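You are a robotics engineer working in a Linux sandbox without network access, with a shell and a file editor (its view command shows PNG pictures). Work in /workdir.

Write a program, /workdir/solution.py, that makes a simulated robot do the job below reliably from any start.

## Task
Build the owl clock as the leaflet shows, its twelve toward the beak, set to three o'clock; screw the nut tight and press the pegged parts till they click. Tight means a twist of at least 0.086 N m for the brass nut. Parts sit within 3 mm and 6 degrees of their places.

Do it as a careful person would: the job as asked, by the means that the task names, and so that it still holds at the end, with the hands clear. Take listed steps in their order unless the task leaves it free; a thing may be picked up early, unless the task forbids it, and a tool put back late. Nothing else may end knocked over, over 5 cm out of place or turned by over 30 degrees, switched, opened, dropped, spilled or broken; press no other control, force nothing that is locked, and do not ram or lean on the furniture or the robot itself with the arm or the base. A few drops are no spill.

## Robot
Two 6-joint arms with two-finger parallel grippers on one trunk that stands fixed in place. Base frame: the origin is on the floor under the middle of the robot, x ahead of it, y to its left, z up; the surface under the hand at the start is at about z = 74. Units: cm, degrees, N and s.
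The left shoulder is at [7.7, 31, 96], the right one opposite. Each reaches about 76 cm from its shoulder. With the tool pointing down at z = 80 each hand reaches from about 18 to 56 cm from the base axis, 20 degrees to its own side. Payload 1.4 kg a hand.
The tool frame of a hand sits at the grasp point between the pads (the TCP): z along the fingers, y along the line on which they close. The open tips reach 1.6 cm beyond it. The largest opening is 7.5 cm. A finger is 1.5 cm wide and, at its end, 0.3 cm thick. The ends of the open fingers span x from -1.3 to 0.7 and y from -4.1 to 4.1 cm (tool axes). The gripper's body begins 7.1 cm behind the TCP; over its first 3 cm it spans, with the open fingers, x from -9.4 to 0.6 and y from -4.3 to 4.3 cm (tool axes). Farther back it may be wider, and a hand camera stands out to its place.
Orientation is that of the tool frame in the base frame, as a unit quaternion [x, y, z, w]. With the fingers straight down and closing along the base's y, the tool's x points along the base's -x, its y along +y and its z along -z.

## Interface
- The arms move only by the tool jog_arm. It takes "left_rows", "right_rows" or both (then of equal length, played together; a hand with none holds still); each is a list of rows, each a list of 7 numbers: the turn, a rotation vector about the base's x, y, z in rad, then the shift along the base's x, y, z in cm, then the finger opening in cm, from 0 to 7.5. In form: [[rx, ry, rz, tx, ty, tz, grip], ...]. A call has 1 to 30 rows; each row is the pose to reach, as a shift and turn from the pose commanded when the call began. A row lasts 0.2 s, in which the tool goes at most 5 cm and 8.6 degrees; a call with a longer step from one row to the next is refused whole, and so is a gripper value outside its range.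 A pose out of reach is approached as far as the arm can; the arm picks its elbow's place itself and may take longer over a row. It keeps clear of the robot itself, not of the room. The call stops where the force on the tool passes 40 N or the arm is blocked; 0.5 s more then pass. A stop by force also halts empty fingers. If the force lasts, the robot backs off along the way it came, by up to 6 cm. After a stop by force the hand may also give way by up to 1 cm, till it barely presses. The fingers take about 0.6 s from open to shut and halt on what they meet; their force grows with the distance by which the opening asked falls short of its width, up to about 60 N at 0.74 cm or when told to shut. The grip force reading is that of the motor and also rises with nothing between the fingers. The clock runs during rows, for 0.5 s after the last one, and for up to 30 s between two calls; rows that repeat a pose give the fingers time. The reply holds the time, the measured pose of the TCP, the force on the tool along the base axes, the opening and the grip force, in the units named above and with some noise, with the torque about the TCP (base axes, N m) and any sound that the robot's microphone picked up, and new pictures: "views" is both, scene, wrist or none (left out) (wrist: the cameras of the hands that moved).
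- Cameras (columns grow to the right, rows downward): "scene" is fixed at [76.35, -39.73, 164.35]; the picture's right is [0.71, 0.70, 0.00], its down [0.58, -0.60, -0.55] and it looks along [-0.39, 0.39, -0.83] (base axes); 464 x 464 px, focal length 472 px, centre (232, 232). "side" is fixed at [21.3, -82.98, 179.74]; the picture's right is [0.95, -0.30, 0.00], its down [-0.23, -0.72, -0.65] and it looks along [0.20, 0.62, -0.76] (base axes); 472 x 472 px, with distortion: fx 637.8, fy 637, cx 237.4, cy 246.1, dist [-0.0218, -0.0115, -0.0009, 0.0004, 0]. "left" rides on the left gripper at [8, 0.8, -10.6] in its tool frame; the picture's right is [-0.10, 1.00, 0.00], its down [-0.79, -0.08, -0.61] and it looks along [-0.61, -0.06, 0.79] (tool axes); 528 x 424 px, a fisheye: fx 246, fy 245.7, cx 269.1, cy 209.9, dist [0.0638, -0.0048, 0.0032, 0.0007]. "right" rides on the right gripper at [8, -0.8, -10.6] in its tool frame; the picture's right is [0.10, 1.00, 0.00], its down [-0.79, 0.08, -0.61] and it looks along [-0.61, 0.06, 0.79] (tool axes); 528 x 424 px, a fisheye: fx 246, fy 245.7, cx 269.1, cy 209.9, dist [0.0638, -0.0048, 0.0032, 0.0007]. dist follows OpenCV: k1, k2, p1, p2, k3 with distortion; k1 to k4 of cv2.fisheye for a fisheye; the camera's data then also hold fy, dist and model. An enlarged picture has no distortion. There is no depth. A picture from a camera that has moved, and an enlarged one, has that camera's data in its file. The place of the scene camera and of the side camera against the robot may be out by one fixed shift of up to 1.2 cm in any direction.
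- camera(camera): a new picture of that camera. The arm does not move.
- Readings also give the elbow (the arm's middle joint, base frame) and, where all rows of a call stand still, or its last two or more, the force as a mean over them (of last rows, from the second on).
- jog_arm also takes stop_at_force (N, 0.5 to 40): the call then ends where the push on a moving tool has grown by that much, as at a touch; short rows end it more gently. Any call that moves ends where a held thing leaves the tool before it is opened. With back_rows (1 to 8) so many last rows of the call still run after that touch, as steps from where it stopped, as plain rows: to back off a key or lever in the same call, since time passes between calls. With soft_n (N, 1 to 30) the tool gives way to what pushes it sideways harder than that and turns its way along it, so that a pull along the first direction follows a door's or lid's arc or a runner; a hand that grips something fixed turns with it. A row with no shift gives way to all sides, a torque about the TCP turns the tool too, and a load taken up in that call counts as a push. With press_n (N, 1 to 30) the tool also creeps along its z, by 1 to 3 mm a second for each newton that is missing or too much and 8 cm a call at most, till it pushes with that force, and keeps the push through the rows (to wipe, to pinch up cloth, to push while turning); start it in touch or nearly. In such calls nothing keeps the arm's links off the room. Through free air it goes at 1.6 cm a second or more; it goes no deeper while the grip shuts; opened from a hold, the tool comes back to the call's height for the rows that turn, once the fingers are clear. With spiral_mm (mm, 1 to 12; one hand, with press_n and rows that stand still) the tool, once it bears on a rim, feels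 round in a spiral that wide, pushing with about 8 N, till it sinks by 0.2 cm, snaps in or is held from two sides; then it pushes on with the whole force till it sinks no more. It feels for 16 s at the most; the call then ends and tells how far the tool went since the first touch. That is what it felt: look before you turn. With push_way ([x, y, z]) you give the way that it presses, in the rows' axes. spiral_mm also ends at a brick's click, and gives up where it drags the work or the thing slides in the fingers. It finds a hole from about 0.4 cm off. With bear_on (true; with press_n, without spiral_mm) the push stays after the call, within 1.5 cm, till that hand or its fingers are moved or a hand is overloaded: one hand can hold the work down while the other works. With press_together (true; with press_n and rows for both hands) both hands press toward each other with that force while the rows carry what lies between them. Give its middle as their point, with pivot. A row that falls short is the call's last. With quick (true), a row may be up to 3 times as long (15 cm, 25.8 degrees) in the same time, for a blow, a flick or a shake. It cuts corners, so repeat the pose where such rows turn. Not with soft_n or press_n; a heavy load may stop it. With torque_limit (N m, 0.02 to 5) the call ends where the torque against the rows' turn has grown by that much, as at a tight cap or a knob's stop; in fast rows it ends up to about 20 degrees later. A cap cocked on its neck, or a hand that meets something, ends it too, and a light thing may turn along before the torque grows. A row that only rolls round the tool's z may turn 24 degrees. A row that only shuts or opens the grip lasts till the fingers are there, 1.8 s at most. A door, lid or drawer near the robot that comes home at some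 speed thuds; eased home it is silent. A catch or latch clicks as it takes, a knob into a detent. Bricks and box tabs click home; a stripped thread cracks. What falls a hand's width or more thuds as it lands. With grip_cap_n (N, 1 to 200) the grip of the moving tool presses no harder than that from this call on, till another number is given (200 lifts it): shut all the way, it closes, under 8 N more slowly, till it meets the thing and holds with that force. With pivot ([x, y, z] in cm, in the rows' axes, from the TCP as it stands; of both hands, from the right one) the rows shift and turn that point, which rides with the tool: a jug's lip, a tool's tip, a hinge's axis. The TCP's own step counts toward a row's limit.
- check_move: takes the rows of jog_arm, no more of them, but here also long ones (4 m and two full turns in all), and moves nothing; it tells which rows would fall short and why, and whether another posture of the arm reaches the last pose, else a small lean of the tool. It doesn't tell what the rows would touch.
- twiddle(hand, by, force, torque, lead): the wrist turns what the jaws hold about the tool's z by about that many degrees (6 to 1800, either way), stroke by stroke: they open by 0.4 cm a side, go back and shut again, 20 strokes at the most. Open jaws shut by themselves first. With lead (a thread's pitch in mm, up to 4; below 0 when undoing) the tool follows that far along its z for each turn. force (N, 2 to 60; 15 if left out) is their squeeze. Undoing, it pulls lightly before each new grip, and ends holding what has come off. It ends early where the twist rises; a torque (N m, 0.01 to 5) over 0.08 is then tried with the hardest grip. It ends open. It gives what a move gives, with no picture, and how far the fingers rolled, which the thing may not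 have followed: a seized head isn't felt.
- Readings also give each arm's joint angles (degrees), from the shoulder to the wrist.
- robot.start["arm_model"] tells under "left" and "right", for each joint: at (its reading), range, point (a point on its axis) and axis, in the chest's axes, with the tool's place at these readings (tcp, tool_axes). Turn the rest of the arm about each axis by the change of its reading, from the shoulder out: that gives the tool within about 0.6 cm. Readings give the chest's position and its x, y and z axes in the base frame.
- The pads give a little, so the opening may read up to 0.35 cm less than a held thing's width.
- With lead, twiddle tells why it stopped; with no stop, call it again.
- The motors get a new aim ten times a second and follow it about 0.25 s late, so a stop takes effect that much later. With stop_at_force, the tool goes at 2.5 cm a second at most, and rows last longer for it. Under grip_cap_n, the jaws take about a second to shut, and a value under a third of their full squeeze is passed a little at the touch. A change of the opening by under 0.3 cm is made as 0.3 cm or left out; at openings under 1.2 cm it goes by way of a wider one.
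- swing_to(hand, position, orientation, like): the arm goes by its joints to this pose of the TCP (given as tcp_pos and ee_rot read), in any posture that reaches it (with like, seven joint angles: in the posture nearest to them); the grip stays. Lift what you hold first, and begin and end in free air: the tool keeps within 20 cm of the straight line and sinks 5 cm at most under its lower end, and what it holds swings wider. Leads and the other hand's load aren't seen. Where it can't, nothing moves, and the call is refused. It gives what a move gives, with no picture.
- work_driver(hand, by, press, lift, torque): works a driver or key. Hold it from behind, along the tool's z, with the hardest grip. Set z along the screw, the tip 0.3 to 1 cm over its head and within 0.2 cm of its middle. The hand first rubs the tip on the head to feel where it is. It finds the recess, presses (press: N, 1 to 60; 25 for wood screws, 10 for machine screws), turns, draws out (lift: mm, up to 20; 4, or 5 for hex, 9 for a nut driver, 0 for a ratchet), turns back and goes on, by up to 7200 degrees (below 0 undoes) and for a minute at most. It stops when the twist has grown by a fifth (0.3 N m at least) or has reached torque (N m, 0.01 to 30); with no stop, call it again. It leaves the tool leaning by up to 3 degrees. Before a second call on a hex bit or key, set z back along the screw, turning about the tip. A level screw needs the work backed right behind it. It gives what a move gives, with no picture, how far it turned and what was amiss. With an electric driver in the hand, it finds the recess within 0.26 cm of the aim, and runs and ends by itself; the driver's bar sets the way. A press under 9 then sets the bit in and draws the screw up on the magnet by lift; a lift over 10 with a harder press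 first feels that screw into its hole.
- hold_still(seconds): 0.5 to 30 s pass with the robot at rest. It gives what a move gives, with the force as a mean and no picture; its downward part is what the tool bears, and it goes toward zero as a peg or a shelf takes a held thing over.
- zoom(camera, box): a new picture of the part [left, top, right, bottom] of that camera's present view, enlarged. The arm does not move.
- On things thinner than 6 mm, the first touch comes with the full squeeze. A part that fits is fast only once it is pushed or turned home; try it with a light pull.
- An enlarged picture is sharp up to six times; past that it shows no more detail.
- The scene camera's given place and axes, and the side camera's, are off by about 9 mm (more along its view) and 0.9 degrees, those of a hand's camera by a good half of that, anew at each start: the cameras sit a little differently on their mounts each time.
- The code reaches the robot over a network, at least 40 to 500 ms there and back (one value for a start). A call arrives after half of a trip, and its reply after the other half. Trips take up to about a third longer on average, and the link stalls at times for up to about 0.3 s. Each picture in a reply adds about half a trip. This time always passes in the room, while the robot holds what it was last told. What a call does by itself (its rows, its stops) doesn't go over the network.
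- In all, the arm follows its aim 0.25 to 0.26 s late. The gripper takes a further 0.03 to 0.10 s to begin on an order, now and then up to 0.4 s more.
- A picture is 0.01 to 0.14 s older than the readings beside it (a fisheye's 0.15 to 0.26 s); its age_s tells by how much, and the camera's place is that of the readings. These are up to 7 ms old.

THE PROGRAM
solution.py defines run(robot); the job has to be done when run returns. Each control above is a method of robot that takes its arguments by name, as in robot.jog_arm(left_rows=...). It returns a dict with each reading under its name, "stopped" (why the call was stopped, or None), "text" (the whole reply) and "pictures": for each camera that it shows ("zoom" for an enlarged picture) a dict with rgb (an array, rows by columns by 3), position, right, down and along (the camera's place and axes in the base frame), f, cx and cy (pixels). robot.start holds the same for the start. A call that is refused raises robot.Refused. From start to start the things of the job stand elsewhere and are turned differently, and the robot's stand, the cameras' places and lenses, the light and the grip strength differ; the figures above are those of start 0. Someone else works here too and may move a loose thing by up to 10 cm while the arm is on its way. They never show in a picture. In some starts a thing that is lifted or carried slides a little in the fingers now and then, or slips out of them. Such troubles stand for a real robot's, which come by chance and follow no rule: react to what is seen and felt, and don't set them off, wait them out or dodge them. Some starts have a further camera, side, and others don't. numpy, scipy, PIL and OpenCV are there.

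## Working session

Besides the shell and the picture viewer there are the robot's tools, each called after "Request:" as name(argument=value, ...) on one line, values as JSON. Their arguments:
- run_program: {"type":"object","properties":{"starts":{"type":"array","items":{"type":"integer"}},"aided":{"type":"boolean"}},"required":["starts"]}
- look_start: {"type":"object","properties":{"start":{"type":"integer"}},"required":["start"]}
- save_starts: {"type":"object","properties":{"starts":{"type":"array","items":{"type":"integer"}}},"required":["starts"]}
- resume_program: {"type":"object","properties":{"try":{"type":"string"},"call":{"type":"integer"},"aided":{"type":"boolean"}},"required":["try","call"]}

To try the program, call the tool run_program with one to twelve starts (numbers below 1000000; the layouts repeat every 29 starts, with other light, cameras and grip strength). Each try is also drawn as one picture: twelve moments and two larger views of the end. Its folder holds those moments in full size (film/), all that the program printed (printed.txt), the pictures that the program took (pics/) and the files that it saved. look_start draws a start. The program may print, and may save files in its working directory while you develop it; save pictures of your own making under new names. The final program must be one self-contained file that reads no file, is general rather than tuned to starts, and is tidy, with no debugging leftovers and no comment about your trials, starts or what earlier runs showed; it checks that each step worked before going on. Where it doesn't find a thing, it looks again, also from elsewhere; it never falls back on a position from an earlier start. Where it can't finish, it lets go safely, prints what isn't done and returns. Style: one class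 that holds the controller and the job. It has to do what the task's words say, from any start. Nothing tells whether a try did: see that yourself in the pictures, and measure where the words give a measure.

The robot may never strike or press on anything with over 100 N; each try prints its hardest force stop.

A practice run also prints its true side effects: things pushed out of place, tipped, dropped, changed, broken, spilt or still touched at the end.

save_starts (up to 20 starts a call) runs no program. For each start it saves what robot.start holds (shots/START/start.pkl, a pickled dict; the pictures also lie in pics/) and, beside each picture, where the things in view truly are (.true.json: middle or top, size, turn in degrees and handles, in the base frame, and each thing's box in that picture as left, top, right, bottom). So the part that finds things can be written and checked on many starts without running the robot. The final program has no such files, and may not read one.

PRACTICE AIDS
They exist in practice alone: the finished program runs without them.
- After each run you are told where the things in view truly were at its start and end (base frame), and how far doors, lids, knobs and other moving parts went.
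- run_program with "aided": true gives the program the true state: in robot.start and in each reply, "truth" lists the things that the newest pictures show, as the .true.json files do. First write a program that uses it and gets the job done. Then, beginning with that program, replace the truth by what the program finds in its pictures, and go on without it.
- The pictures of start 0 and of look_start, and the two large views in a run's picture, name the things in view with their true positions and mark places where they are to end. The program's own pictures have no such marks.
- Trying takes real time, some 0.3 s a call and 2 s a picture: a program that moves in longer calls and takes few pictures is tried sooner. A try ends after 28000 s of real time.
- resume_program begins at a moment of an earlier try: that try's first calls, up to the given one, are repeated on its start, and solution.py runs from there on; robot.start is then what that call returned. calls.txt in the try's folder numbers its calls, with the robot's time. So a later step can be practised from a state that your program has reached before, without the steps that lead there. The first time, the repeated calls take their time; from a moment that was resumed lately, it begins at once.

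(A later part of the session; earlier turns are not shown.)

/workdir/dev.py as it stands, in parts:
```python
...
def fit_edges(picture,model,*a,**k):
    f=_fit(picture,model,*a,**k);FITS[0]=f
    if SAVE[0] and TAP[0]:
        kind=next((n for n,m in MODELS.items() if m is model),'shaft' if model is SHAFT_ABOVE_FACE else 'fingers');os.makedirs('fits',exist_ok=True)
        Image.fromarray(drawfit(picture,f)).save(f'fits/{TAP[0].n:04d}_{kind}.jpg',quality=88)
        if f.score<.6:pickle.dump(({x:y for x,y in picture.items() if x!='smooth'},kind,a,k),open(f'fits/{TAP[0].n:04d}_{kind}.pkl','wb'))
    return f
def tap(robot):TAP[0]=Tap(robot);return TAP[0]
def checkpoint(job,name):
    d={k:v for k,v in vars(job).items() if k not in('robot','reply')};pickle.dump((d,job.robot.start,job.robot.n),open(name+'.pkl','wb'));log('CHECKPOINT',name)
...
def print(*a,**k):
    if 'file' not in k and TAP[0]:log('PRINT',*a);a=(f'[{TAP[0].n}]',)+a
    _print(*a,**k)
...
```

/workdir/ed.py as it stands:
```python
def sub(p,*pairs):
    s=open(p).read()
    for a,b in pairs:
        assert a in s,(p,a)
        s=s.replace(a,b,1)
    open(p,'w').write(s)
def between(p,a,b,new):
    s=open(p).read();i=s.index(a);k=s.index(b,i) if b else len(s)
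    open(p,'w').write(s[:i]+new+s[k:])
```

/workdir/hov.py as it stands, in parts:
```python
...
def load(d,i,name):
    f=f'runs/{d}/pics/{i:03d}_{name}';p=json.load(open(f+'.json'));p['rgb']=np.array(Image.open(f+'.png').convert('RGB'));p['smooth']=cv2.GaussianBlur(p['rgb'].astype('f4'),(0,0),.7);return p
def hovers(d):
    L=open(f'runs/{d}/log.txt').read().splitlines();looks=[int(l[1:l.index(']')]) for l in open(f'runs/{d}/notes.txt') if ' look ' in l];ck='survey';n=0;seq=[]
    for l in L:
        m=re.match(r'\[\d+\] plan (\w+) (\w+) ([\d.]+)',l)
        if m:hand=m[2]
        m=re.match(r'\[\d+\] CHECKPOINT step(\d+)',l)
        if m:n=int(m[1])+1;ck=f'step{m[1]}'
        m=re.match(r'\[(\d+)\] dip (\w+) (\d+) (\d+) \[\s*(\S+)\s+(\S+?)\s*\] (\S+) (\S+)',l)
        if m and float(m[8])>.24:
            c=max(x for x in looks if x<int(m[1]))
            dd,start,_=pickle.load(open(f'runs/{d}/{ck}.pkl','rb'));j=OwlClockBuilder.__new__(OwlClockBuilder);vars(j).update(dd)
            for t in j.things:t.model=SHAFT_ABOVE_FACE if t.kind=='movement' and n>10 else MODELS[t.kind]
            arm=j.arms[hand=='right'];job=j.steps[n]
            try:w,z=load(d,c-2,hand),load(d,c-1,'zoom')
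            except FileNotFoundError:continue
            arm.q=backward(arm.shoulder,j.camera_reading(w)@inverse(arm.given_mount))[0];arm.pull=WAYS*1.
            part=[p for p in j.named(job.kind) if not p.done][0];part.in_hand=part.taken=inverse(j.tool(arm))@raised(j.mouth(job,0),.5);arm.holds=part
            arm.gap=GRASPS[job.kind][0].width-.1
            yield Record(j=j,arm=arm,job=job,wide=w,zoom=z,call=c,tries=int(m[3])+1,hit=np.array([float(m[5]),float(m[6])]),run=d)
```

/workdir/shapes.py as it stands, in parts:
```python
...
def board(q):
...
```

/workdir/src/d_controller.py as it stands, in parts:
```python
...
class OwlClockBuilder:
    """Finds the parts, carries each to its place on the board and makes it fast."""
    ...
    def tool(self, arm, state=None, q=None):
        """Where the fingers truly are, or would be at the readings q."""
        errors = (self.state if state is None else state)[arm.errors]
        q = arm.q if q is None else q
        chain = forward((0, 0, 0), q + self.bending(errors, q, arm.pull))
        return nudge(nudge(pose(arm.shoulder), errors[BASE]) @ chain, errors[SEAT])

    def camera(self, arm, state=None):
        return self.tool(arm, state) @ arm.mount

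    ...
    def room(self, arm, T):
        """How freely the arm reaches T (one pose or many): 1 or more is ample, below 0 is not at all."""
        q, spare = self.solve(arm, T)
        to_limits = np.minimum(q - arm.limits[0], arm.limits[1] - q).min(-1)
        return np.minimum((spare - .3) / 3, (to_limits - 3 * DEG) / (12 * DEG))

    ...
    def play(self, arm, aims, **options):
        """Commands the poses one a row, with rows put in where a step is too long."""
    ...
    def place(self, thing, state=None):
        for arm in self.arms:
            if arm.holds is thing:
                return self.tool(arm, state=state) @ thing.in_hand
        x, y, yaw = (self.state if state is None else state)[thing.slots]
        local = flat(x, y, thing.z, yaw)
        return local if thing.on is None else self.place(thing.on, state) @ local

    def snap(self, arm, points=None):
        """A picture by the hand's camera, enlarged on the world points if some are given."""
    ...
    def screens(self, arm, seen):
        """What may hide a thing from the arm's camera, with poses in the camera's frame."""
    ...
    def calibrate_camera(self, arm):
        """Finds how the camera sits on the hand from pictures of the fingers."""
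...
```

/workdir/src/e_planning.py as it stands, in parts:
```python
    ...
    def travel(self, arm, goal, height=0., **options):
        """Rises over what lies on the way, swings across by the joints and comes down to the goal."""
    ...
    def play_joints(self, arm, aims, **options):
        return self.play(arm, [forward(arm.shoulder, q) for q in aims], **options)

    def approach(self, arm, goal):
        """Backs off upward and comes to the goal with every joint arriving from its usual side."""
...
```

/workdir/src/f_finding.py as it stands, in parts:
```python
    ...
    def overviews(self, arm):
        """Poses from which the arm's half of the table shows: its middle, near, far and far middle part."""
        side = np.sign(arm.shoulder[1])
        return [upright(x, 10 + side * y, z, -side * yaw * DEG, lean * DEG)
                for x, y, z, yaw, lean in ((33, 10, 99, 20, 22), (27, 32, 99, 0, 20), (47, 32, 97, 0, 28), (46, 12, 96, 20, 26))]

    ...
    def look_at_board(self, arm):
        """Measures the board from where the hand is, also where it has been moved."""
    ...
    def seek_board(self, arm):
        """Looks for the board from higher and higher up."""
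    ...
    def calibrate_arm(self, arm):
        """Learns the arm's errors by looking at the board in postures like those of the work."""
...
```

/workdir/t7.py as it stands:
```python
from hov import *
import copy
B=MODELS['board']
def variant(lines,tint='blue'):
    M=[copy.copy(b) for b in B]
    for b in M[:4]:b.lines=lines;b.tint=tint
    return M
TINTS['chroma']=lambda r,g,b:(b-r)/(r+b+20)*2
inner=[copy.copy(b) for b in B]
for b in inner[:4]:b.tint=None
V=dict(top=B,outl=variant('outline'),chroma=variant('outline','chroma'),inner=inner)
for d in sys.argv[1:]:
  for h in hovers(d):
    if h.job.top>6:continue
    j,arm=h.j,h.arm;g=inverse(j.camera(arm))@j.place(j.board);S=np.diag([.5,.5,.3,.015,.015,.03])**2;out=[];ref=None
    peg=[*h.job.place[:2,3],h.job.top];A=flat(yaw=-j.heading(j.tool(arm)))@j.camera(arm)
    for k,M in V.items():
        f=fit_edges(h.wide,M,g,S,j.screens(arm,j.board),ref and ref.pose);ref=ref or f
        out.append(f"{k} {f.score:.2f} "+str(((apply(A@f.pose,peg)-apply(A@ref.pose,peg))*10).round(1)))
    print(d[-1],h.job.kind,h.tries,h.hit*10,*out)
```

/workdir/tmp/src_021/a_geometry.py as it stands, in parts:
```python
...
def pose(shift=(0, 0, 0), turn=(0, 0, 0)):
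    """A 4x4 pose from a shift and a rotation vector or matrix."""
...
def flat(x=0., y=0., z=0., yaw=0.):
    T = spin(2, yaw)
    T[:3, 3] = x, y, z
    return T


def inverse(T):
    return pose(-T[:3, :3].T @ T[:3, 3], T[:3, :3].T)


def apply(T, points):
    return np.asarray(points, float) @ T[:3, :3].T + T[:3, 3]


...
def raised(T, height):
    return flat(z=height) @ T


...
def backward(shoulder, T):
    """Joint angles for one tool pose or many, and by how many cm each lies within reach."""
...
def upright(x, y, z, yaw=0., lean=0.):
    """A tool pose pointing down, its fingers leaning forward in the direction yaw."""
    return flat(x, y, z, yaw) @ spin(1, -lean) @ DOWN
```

```bash
cd /workdir && ls runs/025_start2/pics | grep png | sed 's/_.*//' | tr '\n' ' ' | cut -c1-1500; python - <<'E'
from ed import *
sub('/workdir/hov.py',("c=max(x for x in looks if x<int(m[1]))","c=max([x for x in looks if c0<x<int(m[1]) and os.path.exists(f'runs/{d}/pics/{x-2:03d}_{hand}.png')],default=0)\n            if not c:continue"),
("if m:hand=m[2]","if m:hand=m[2];c0=int(l[1:l.index(']')])"),
("try:w,z=load(d,c-2,hand),load(d,c-1,'zoom')\n            except FileNotFoundError:continue","w,z=load(d,c-2,hand),None"))
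E
python t7.py 025_start2 025_start6 025_start1 2>&1 | sed 's/  */ /g; s/top \([0-9.]*\) \[[^]]*\]/top \1/'
```

```text
000 000 000 000 007 010 012 014 017 019 022 024 027 031 034 036 037 039 040 041 042 043 044 045 047 049 050 055 058 060 062 065 067 070 072 075 079 082 084 085 086 087 089 091 092 093 096 098 099 1009 1010 1021 1022 102 1032 1033 1043 1044 104 1055 1056 1067 1068 1079 1080 108 1090 1091 1103 111 112 114 116 117 120 122 125 127 130 132 135 136 138 139 155 156 159 161 166 168 171 176 180 182 183 185 186 189 191 193 195 198 200 203 204 206 207 221 222 231 232 235 237 239 241 244 246 248 249 252 253 258 259 267 268 274 275 283 284 290 291 296 297 302 303 314 315 319 321 325 327 329 330 332 333 347 348 352 354 357 359 361 366 371 373 375 377 379 383 385 389 390 392 393 407 408 413 415 417 420 422 424 429 433 435 439 441 443 444 446 447 459 460 463 465 468 470 472 478 481 483 488 490 492 493 495 496 503 504 509 510 517 518 525 526 532 533 538 539 549 550 558 559 564 565 571 572 578 579 585 590 592 594 597 599 601 602 605 606 611 612 618 619 624 625 630 631 640 641 647 648 655 656 658 660 663 665 668 669 671 672 682 683 686 688 693 695 697 698 700 701 709 710 719 720 726 727 733 734 739 740 746 747 752 753 760 761 769 770 777 778 784 785 798 799 802 804 806 809 811 813 814 817 818 828 829 831 833 835 838 840 842 843 845 846 852 853 855 857 859 863 866 868 873 876 878 880 884 886 888 889 891 892 904 905 916 917 929 930 940 941 951 952 963 964 975 976 986 987 997 998 
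2 eye 7 [-1.6 0.3] top 0.88 outl 0.97 [-0.1 -0. 0. ] chroma 0.97 [-0.1 -0. 0. ] inner 0.95 [-0.3 -0.2 -0.2]
2 pupil 12 [-1.3 0.9] top 0.87 outl 0.73 [ 0.3 0.2 -0.3] chroma 0.77 [ 0.3 0.2 -0.2] inner 0.81 [ 0.1 0.1 -0.4]
6 beak 2 [ 0.4 -0. ] top 0.88 outl 0.89 [ 0. 0.1 -0.1] chroma 0.90 [ 0. 0.1 -0.1] inner 0.85 [-0.1 -0.1 0.5]
6 eye 10 [-1.5 -1.3] top 0.59 outl 0.59 [ 0. -0. -0.] chroma 0.59 [ 0. 0. -0.] inner 0.51 [ 0.5 -0.3 -1.8]
6 movement 4 [-0.5 -0.1] top 0.79 outl 0.83 [ 0.2 -0.1 -0.1] chroma 0.85 [ 0.2 -0. -0.1] inner 0.71 [ 0.3 -0.5 -0.9]
1 eye 1 [ 0.5 -0.5] top 0.58 outl 0.59 [ 0. 0. -0.] chroma 0.59 [ 0. 0. -0.] inner 0.59 [-0.5 -0.7 -2. ]
1 pupil 3 [-0.7 1.1] top 0.86 outl 0.85 [ 0. -0. 0.] chroma 0.86 [ 0. -0. 0.] inner 0.93 [-0.3 -0. -1.3]
```

```bash
cd /workdir && cat > solution.py <<'E'
import sys
sys.path.insert(0,'/workdir')
from dev import *
def run(robot):
    j=OwlClockBuilder(tap(robot));arm=j.arms[0];SAVE[0]=False
    j.working=j.arms[1];j.travel(arm,j.overviews(arm)[0],90,hold=1);j.calibrate_camera(arm)
    if not j.look_at_board(arm):j.seek_board(arm)
    j.calibrate_arm(arm);B=j.place(j.board);rng=np.random.default_rng(0);D=[]
    c=apply(B,[0,7,0]);az=np.arctan2(*(c-arm.shoulder)[1::-1])
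    G=upright(c[0],c[1],79.6,az-55*DEG,8*DEG)
    if j.room(arm,G)<.3:G=upright(c[0],c[1],79.6,az-30*DEG,20*DEG)
    arm.grip=5;j.travel(arm,raised(G,2),hold=1);j.look_at_board(arm)
    def rec(tag):
        p=j.snap(arm,apply(B,np.array([[-6,-3,1],[6,-3,1],[-6,13,1],[6,13,1]])));g=inverse(j.camera(arm))@j.place(j.board)
        f=fit_edges(p,j.board.model,g,np.diag([.4,.4,.3,.01,.01,.02])**2,j.screens(arm,j.board),None,(16,10,6,4,3,3))
        D.append(dict(tag=tag,q=arm.q.copy(),aim=backward(arm.shoulder,arm.aim)[0],fit=f.pose,info=f.information,score=f.score,pull=arm.pull.copy()))
    for k in range(24):
        j.approach(arm,pose(np.r_[rng.normal(0,.1,2),0])@G);rec('hover')
        if k%2:j.dip(arm,1.);rec('dip')
    for i in range(6):
        j.approach(arm,G);rec('hover');rest=backward(arm.shoulder,arm.aim)[0];q=arm.q.copy()
        for s in (.3,0,-.3,-.6,-1,-2,-3,-2,-1.5,-1,0,1):
            a=rest.copy();a[i]=q[i]+s*WAYS[i]*FRICTION[i];j.play_joints(arm,[a,a]);rec(f'j{i}')
    pickle.dump(D,open('play.pkl','wb'));checkpoint(j,'end')
E
```

```text
(no output)
```

Request:
run_program(starts=[2,6], aided=true)

```text
start 2: the program ran to its end; ended at 281 s after 257 calls; force stops 0; side effects: none; picture: runs/026_start2/film.png
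truly, at the start (base frame, cm): owl board middle [44.6, 10.7, 75.4], turned -90.0 degrees; clock face middle [46.5, 35.2, 74.7], turned -169.0 degrees; eye disc middle [53.2, -16.5, 74.4], turned 174.0 degrees; eye disc middle [46.2, -40.2, 74.4], turned -65.0 degrees; clock movement middle [33.9, 38.2, 76.6], turned 6.0 degrees; brass nut middle [54.5, 57.1, 74.4], turned 178.0 degrees; hour hand middle [24.6, 33.9, 74.4], turned 145.0 degrees; minute hand middle [34.4, 50.6, 74.4], turned 57.0 degrees; centre cap middle [64.2, 32.6, 74.5], turned -149.0 degrees; owl wing middle [31.7, -9.6, 74.4], turned 10.0 degrees; owl pupil middle [39.1, -10.3, 74.7], turned 116.0 degrees; owl foot middle [25.6, -7.4, 74.5], turned -96.0 degrees; owl wing middle [45.0, -19.6, 74.4], turned 26.0 degrees; owl pupil middle [29.7, -18.5, 74.7], turned 135.0 degrees; owl foot middle [46.5, -30.8, 74.5], turned -92.0 degrees; owl beak middle [36.1, -23.9, 74.6], turned 16.0 degrees
truly, at the end (base frame, cm): owl board middle [44.6, 10.7, 75.4], turned -90.0 degrees; clock face middle [46.5, 35.2, 74.7], turned -169.0 degrees; eye disc middle [53.2, -16.5, 74.4], turned 174.0 degrees; eye disc middle [46.2, -40.2, 74.4], turned -65.0 degrees; clock movement middle [33.9, 38.2, 76.6], turned 6.0 degrees; brass nut middle [54.5, 57.1, 74.4], turned 178.0 degrees; hour hand middle [24.6, 33.9, 74.4], turned 145.0 degrees; minute hand middle [34.4, 50.6, 74.4], turned 57.0 degrees; centre cap middle [64.2, 32.6, 74.5], turned -149.0 degrees; owl wing middle [31.7, -9.6, 74.4], turned 10.0 degrees; owl pupil middle [39.1, -10.3, 74.7], turned 116.0 degrees; owl foot middle [25.6, -7.4, 74.5], turned -96.0 degrees; owl wing middle [45.0, -19.6, 74.4], turned 26.0 degrees; owl pupil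 middle [29.7, -18.5, 74.7], turned 135.0 degrees; owl foot middle [46.5, -30.8, 74.5], turned -92.0 degrees; owl beak middle [36.1, -23.9, 74.6], turned 16.0 degrees

start 6: the program ran to its end; ended at 288 s after 257 calls; force stops 0; side effects: none; picture: runs/026_start6/film.png
truly, at the start (base frame, cm): owl board middle [46.5, 8.4, 75.4], turned -84.0 degrees; clock face middle [54.6, 34.9, 74.7], turned -174.0 degrees; eye disc middle [37.2, -33.6, 74.4], turned -153.0 degrees; eye disc middle [50.5, -21.1, 74.4], turned 118.0 degrees; clock movement middle [41.1, 34.2, 76.6], turned 90.0 degrees; brass nut middle [36.2, 45.1, 74.4], turned -20.0 degrees; hour hand middle [49.1, 62.1, 74.4], turned 155.0 degrees; minute hand middle [39.7, 27.2, 74.4], turned -138.0 degrees; centre cap middle [54.2, 44.2, 74.5], turned -47.0 degrees; owl wing middle [49.8, -12.6, 74.4], turned -97.0 degrees; owl pupil middle [52.3, -31.1, 74.7], turned -90.0 degrees; owl foot middle [59.9, -11.8, 74.5], turned 91.0 degrees; owl wing middle [66.2, -23.2, 74.4], turned -180.0 degrees; owl pupil middle [65.2, -4.9, 74.7], turned -17.0 degrees; owl foot middle [36.6, -22.6, 74.5], turned -71.0 degrees; owl beak middle [38.2, -8.5, 74.6], turned 28.0 degrees
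truly, at the end (base frame, cm): owl board middle [46.5, 8.4, 75.4], turned -84.0 degrees; clock face middle [54.6, 34.9, 74.7], turned -174.0 degrees; eye disc middle [37.2, -33.6, 74.4], turned -153.0 degrees; eye disc middle [50.5, -21.1, 74.4], turned 118.0 degrees; clock movement middle [41.1, 34.2, 76.6], turned 90.0 degrees; brass nut middle [36.2, 45.1, 74.4], turned -20.0 degrees; hour hand middle [49.1, 62.1, 74.4], turned 155.0 degrees; minute hand middle [39.7, 27.2, 74.4], turned -138.0 degrees; centre cap middle [54.2, 44.2, 74.5], turned -47.0 degrees; owl wing middle [49.8, -12.6, 74.4], turned -97.0 degrees; owl pupil middle [52.3, -31.1, 74.7], turned -90.0 degrees; owl foot middle [59.9, -11.8, 74.5], turned 91.0 degrees; owl wing middle [66.2, -23.2, 74.4], turned -180.0 degrees; owl pupil middle [65.2, -4.9, 74.7], turned -17.0 degrees; owl foot middle [36.6, -22.6, 74.5], turned -71.0 degrees; owl beak middle [38.2, -8.5, 74.6], turned 28.0 degrees
```

```bash
cd /workdir && cat > t8.py <<'E'
from dev import *
for d in sys.argv[1:]:
    dd,start,_=pickle.load(open(f'runs/{d}/end.pkl','rb'));j=OwlClockBuilder.__new__(OwlClockBuilder);vars(j).update(dd);arm=j.arms[0];D=pickle.load(open(f'runs/{d}/play.pkl','rb'));B=j.place(j.board)
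    print(d,'backlash',j.state[arm.errors][BACKLASH]/DEG,'friction',arm.friction[0]/DEG,arm.friction[1]/DEG)
    arm.pull=np.zeros(6);az=-D[0]['q'][0];Z=flat(yaw=-az)[:3,:3]
    for r in D:
        true=B@inverse(r['fit'])@inverse(arm.mount);r['true']=Z@true[:3,3]*10;r['e']=Z@(true-j.tool(arm,q=r['q']))[:3,3]*10;r['lead']=(r['aim']-r['q'])/DEG
    H=[r for r in D if r['tag']=='hover'];e0=np.median([r['e'] for r in H],0)
    print('hover std (radial,tang,z mm)',np.std([r['e'] for r in H],0).round(2),'score',np.mean([r['score'] for r in H]).round(2))
    print('dip-hover',np.array([D[k]['e']-D[k-1]['e'] for k in range(len(D)) if D[k]['tag']=='dip']).round(1).T)
    print('hover',np.array([r['e']-e0 for r in H]).round(1).T)
    print('lead1',np.array([r['lead'][0] for r in H]).round(2));print('lead2',np.array([r['lead'][1] for r in H]).round(2))
    if d[-1]=='2':
      for i in range(6):
        S=[r for r in D if r['tag']==f'j{i}'];k=[1,2,2,0,1,1][i]
        print('j',i+1,'lead',np.array([r['lead'][i] for r in S]).round(2),'\n   dq',np.array([(r['q']-S[0]['q'])[i]/DEG for r in S]).round(2),'\n   e',np.array([(r['e']-e0)[k] for r in S]).round(1))
E
python t8.py 026_start2 026_start6 | sed 's/  */ /g'
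```

```text
026_start2 backlash [-0.208 -0.087 -0.014 -0.059 -0.115 -0.051] friction [0.477 1.526 0.694 0.8 0.804 1.034] [-0.5 -1.3 -1.1 -0.827 -0.75 -0.75 ]
hover std (radial,tang,z mm) [0.09 0.09 0.11] score 0.92
dip-hover [[-0.1 0.5 0.2 -0.1 0.1 0.4 -0.3 0.2 -0.2 -0.1 -0.1 -0.1]
 [-0.3 0.4 0.1 0.1 -0.1 0.2 -0. 0.1 0.2 0.3 -0.1 0.1]
 [ 0.6 1.7 0.3 0.4 0.6 1.3 0.8 0.5 0.5 0.4 0.1 0.5]]
hover [[-0. 0. -0. -0. -0.1 -0.1 -0.1 0.1 0.2 0. 0.2 -0. -0.1 -0.1 -0.2 -0. -0.2 0.1 0.1 -0. -0. 0.1 0. -0. 0.1 0.1 0.1 0.1 0. 0.1]
 [-0.1 0.1 -0. -0.3 -0.1 -0.1 0.1 -0.1 -0.1 -0.1 0. -0.1 0. 0.1 0. 0. 0.1 0. -0.1 -0. 0.1 -0.1 0.1 -0.1 0. 0.1 0.1 -0. -0.2 0. ]
 [-0.2 -0.1 -0.1 -0. -0.1 0. 0. 0. -0.1 -0.3 -0. -0.2 -0.1 0. 0.1 -0.1 0.1 0. 0.1 -0.1 -0.1 0.2 0.1 0. 0.1 0.1 0. -0. 0.1 -0.2]]
lead1 [ 0.09 0.07 0.09 0.16 -0.05 0.15 0.08 0.14 -0.14 -0.04 -0.17 0.01 -0.09 0.01 -0.01 -0.04 0.07 -0.04 0.19 -0.01 -0.03 -0.03 0.1 0.06 0.43 0.1 -0.1 0.1
 0.15 0.06]
lead2 [0.9 0.71 0.31 0.63 1.09 0.86 0.61 1. 0.86 0.73 0.43 0.86 0.82 0.86 0.9 0.77 0.94 0.84 0.96 0.94 1.21 0.93 0.76 0.55 0.69 0.77 0.71 0.84 0.78 0.96]
j 1 lead [ 0.2 0.05 0.01 -0.08 -0.19 -0.64 -0.63 -0.2 -0.09 0.05 0.13 0.25] 
 dq [ 0. 0. -0.11 -0.16 -0.25 -0.3 -0.82 -0.74 -0.6 -0.5 -0.08 0.3 ] 
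 e [-0.5 -0.5 -1.4 -1.8 -2.5 -2.9 -2.8 -2. -0.9 -0.1 0.3 0.5]
j 2 lead [ 0.4 0.01 -0.34 -0.72 -1.21 -1.7 -2.48 -1.19 -0.56 0.06 1.31 1.23] 
 dq [ 0. 0. -0.04 -0.05 -0.08 -0.89 -1.41 -1.4 -1.38 -1.35 -1.3 0.08] 
 e [-0. -0.2 -0.3 -0.6 -0.8 -2.2 -1.5 -1. -0.7 -0.5 0.1 3.1]
j 3 lead [ 0.34 0.01 -0.31 -0.61 -0.71 -0.53 0.23 0.52 1.04 0.68 0.69 0.93] 
 dq [ 0. 0. -0.01 -0.04 -0.37 -1.66 -3.52 -2.71 -2.68 -1.77 -0.67 0.19] 
 e [-0. -0.1 -0. -0.1 -0.3 -0.2 0.2 0.2 0.1 -0. -0. -0.2]
j 4 lead [-0.2 0.09 0.28 0.55 0.8 1.06 0.77 0.1 0. -0.36 -0.83 -0.95] 
 dq [ 0. -0.06 -0.01 -0.03 0.03 0.58 1.67 1.54 1.24 1.19 0.87 0.19] 
 e [ 0.1 0.1 0.1 0.1 0.3 0.7 0.6 -0.4 -0.3 -0.1 -0.3 -0.2]
j 5 lead [ 0.29 0.06 -0.17 -0.3 -0.54 -0.83 -1.08 -0.34 -0.07 0.31 0.94 0.84] 
 dq [ 0. -0. 0. -0.09 -0.15 -0.6 -1.11 -1.1 -1. -0.99 -0.88 -0.03] 
 e [ 0. 0.1 0.1 0.6 0.8 1. 0.9 0.7 0.5 0.1 -0.4 -0.6]
j 6 lead [ 0.22 0.03 -0.2 -0.37 -0.68 -0.88 -0.96 -0.23 0.09 0.43 0.82 0.59] 
 dq [ 0. -0.04 -0.04 -0.09 -0.08 -0.63 -1.29 -1.28 -1.22 -1.18 -0.82 0.15] 
 e [ 0. 0. -0. 0. 0.1 -0.1 -0.1 0. 0. -0.1 0. 0. ]
026_start6 backlash [-0.159 -0.066 -0.019 -0.057 -0.151 -0.018] friction [0.348 1.7 0.557 0.8 0.911 0.96 ] [-0.5 -1.3 -1.1 -0.838 -0.75 -0.75 ]
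hover std (radial,tang,z mm) [0.16 0.11 0.15] score 0.95
dip-hover [[ 0.3 -0.1 -0. 0.2 0.4 0.3 -0. 0.2 0. -0. 0. -0.2]
 [ 0.2 0. -0.3 -0. -0.1 -0.2 0.1 -0.2 -0. -0. -0.1 -0.1]
 [ 0.1 0.3 0.4 0.1 0.6 0.5 1.4 -0.1 0.3 0.3 0.2 0.2]]
hover [[ 0.2 -0.2 0. 0.1 -0.1 -0.1 -0. -0.1 0.1 0. -0.2 0. 0. 0.3 0. 0.1 -0.5 0. -0.1 -0.1 0.1 0.3 -0.2 0.1 -0.1 -0.1 -0.2 0. -0.2 -0.1]
 [ 0. -0.1 -0.1 0.1 -0.1 0. -0.1 0.1 -0. -0. -0.1 0.1 0. -0.1 -0. 0.2 0. -0.1 -0.1 0.2 0.1 0. 0.1 -0. -0.1 0. 0.1 -0.1 -0.4 0. ]
 [-0.1 0. -0.1 0. -0.1 -0.1 -0.2 0. -0.3 -0.1 -0.1 0.1 -0. -0.2 -0.1 0.5 0. -0. -0.2 0. 0.3 0.2 -0.1 0.1 -0. 0.1 0. 0.1 0. 0. ]]
lead1 [ 0.13 0.05 0.04 0.2 0.09 -0.09 0.17 0.21 -0.07 0.12 0.14 -0. 0.16 0.11 0.18 0.12 0.08 0.04 0.03 0.06 0.03 0.1 0.03 0.04 -0.04 0.06 0.02 -0.04
 0.03 0.07]
lead2 [0.66 0.6 0.62 0.76 0.4 0.66 0.35 0.61 0.86 0.38 0.82 1.24 0.55 0.98 0.47 0.85 0.58 0.44 1.06 0.9 1.06 0.71 0.57 1.04 0.6 0.82 0.99 0.86 0.68 0.96]
```

```bash
cd /workdir && ls && wc -l src/*.py && cat dev.py
```

```text
__pycache__
dev.py
devsol.py
dips.py
ed.py
exp.py
hov.py
kin.py
lay.py
lg.py
m1.py
m10.py
m11.py
m12.py
m13.py
m14.py
m15.py
m2.py
m3.py
m4.py
m5.py
m6.py
m7.py
m8.py
m9.py
mont.py
pics
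runs
shapes.py
shots
solution.py
src
start0
t1.py
t2.py
t3.py
t4.py
t5.py
t5b.py
t6.py
t7.py
t8.py
tmp
vis.py
  123 src/a_geometry.py
  129 src/b_models.py
  301 src/c_pictures.py
   72 src/c_task.py
  363 src/d_controller.py
  268 src/e_planning.py
  130 src/f_finding.py
  362 src/g_handling.py
  105 src/h_job.py
 1853 total
"""development wrapper: concatenates src/*.py, logs calls and fits"""
import re,glob,os,pickle,sys,time
import numpy as np
from PIL import Image
np.set_printoptions(precision=3,suppress=True,linewidth=170)
def source(): return ''.join(open(f).read() for f in sorted(glob.glob('/workdir/src/*.py')))
import linecache
_s=source();linecache.cache['owl']=(len(_s),None,_s.splitlines(True),'owl')
exec(compile(_s,'owl','exec'),globals())
NAMES={'owl wing':'wing','owl foot':'foot','owl beak':'beak','eye disc':'eye','owl pupil':'pupil','clock movement':'movement','clock face':'face','brass nut':'nut','centre cap':'cap','hour hand':'hour','minute hand':'minute','owl board':'board'}
MID=dict(wing=-.8,foot=-.35,beak=-.5,movement=.7,hour=1.38,minute=2.17,board=3.95)
def truepose(t):
    k=NAMES[t['name']];return flat(t['centre'][0],t['centre'][1],t['foot_top_z'][0],(t['yaw']-(90 if k=='hour' else 0))*DEG)@flat(0,-MID.get(k,0))
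def six(T): return np.r_[T[:3,3],turn_of(T)/DEG].round(2)
def drawfit(picture,fit,crop=True,size=400):
    im=picture['rgb'].copy();u=project(picture,apply(fit.pose,fit.edges.points));k=1.
    if crop and len(u):
        c=(u.max(0)+u.min(0))/2;s=max(40,np.ptp(u,axis=0).max()/2*1.25+10);k=size/(2*s)
        im=cv2.warpAffine(im,np.array([[k,0,-(c[0]-s)*k+(k-1)/2],[0,k,-(c[1]-s)*k+(k-1)/2]]),(size,size),flags=cv2.INTER_CUBIC);u=(u-c+s)*k
    for p,g in zip(u,fit.good):cv2.circle(im,(int(p[0]),int(p[1])),1,(0,255,0) if g else (255,0,255),-1)
    return im
class Tap:
    """counts calls; keeps last truth"""
    def __init__(s,r):s._r=r;s.start=r.start;s.Refused=r.Refused;s.n=0;s.truth=r.start.get('truth');s.log=[]
    def __getattr__(s,name):
        def f(**k):
            r=getattr(s._r,name)(**k);s.n+=1
            if r.get('truth'):s.truth=r['truth']
            odd=[l for l in r.get('text','').splitlines() if not re.match(r'(time_s|(left|right)_[a-z_ ]+|stops so far|chest \w+):|(left|right) joints allow',l)]
            if name in('zoom','camera'):odd=[l for l in odd if 'heard' in l]
            if odd or r.get('stopped'):log('   ',name,r.get('stopped'),'|',' / '.join(odd)[:400])
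            s.log.append((name,k,{a:b for a,b in r.items() if a!='pictures'}))
            return r
        return f
    def __getstate__(s):return {}
    def __setstate__(s,d):pass
FITS=[None];SAVE=[True];TAP=[None]
_fit=fit_edges
def fit_edges(picture,model,*a,**k):
    f=_fit(picture,model,*a,**k);FITS[0]=f
    if SAVE[0] and TAP[0]:
        kind=next((n for n,m in MODELS.items() if m is model),'shaft' if model is SHAFT_ABOVE_FACE else 'fingers');os.makedirs('fits',exist_ok=True)
        Image.fromarray(drawfit(picture,f)).save(f'fits/{TAP[0].n:04d}_{kind}.jpg',quality=88)
        if f.score<.6:pickle.dump(({x:y for x,y in picture.items() if x!='smooth'},kind,a,k),open(f'fits/{TAP[0].n:04d}_{kind}.pkl','wb'))
    return f
def tap(robot):TAP[0]=Tap(robot);return TAP[0]
def checkpoint(job,name):
    d={k:v for k,v in vars(job).items() if k not in('robot','reply')};pickle.dump((d,job.robot.start,job.robot.n),open(name+'.pkl','wb'));log('CHECKPOINT',name)
def restore(cls,robot,path):
    d,start,n=pickle.load(open(path,'rb'));job=cls.__new__(cls);vars(job).update(d);job.robot=tap(robot);job.reply=robot.start;job.robot.start=start;job.robot.n=n
    for t in job.things:t.model=SHAFT_ABOVE_FACE if t.kind=='movement' and job.named('face')[0].done else MODELS[t.kind]
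    return job
def log(*a):
    with open('log.txt','a') as f:print(f'[{TAP[0].n if TAP[0] else 0}]',*[np.round(x,2) if isinstance(x,(np.ndarray,float,np.floating)) else x for x in a],file=f if TAP[0] else None)
def rel(j,kind):
    "true pose of the named things in the true board frame"
    T=[t for t in j.robot.truth or [] if t['name']=='owl board']
    if not T:return None
    B=inverse(truepose(T[0]));return [(six(B@truepose(t))[[0,1,2,5]].tolist(),t['tilt']) for t in j.robot.truth if NAMES[t['name']]==kind and np.linalg.norm((B@truepose(t))[:2,3])<13]
def force(j,arm):return np.array(j.reply.get(arm.hand+'_mean force') or j.reply[arm.hand+'_contact_force'])
UNITS=np.array([1,1,1,DEG,DEG,DEG])
def note(*a):
    with open('notes.txt','a') as f:print(f'[{TAP[0].n if TAP[0] else 0}]',*[np.round(x,2) if isinstance(x,(np.ndarray,float,np.floating)) else x for x in a],file=f)

_print=print
def print(*a,**k):
    if 'file' not in k and TAP[0]:log('PRINT',*a);a=(f'[{TAP[0].n}]',)+a
    _print(*a,**k)
def instrument(j):
    "checkpoints and comparisons with the truth"
    C=OwlClockBuilder;install,survey=C.install,C.survey
    def s(j):
        survey(j);T=j.robot.start.get('truth')
        if T:
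            out=[]
            for t in j.things:
                P=min((truepose(x) for x in T if NAMES[x['name']]==t.kind),key=lambda P:np.linalg.norm((P-j.place(t))[:2,3]),default=None)
                if P is not None:out.append(f"{t.kind}:{np.linalg.norm((P-j.place(t))[:2,3]):.1f}/{0 if t.kind in ROUND else wrap(yaw_of(P)-yaw_of(j.place(t)))/DEG:.0f}")
            log('SURVEY',*out)
        checkpoint(j,'survey')
    def i(j,job):
        n=next(k for k,x in enumerate(j.steps) if x is job)
        if job.part and job.part.done:return
        install(j,job);log('DONE',n,job.kind,rel(j,job.kind));checkpoint(j,f'step{n}')
    C.install,C.survey=i,s
def final(j):
    if j.robot.start.get('truth'):
        j.robot.camera(camera='scene');print('END',{k:[x[0][2:] for x in rel(j,k) or []] for k in LOOKS})
```

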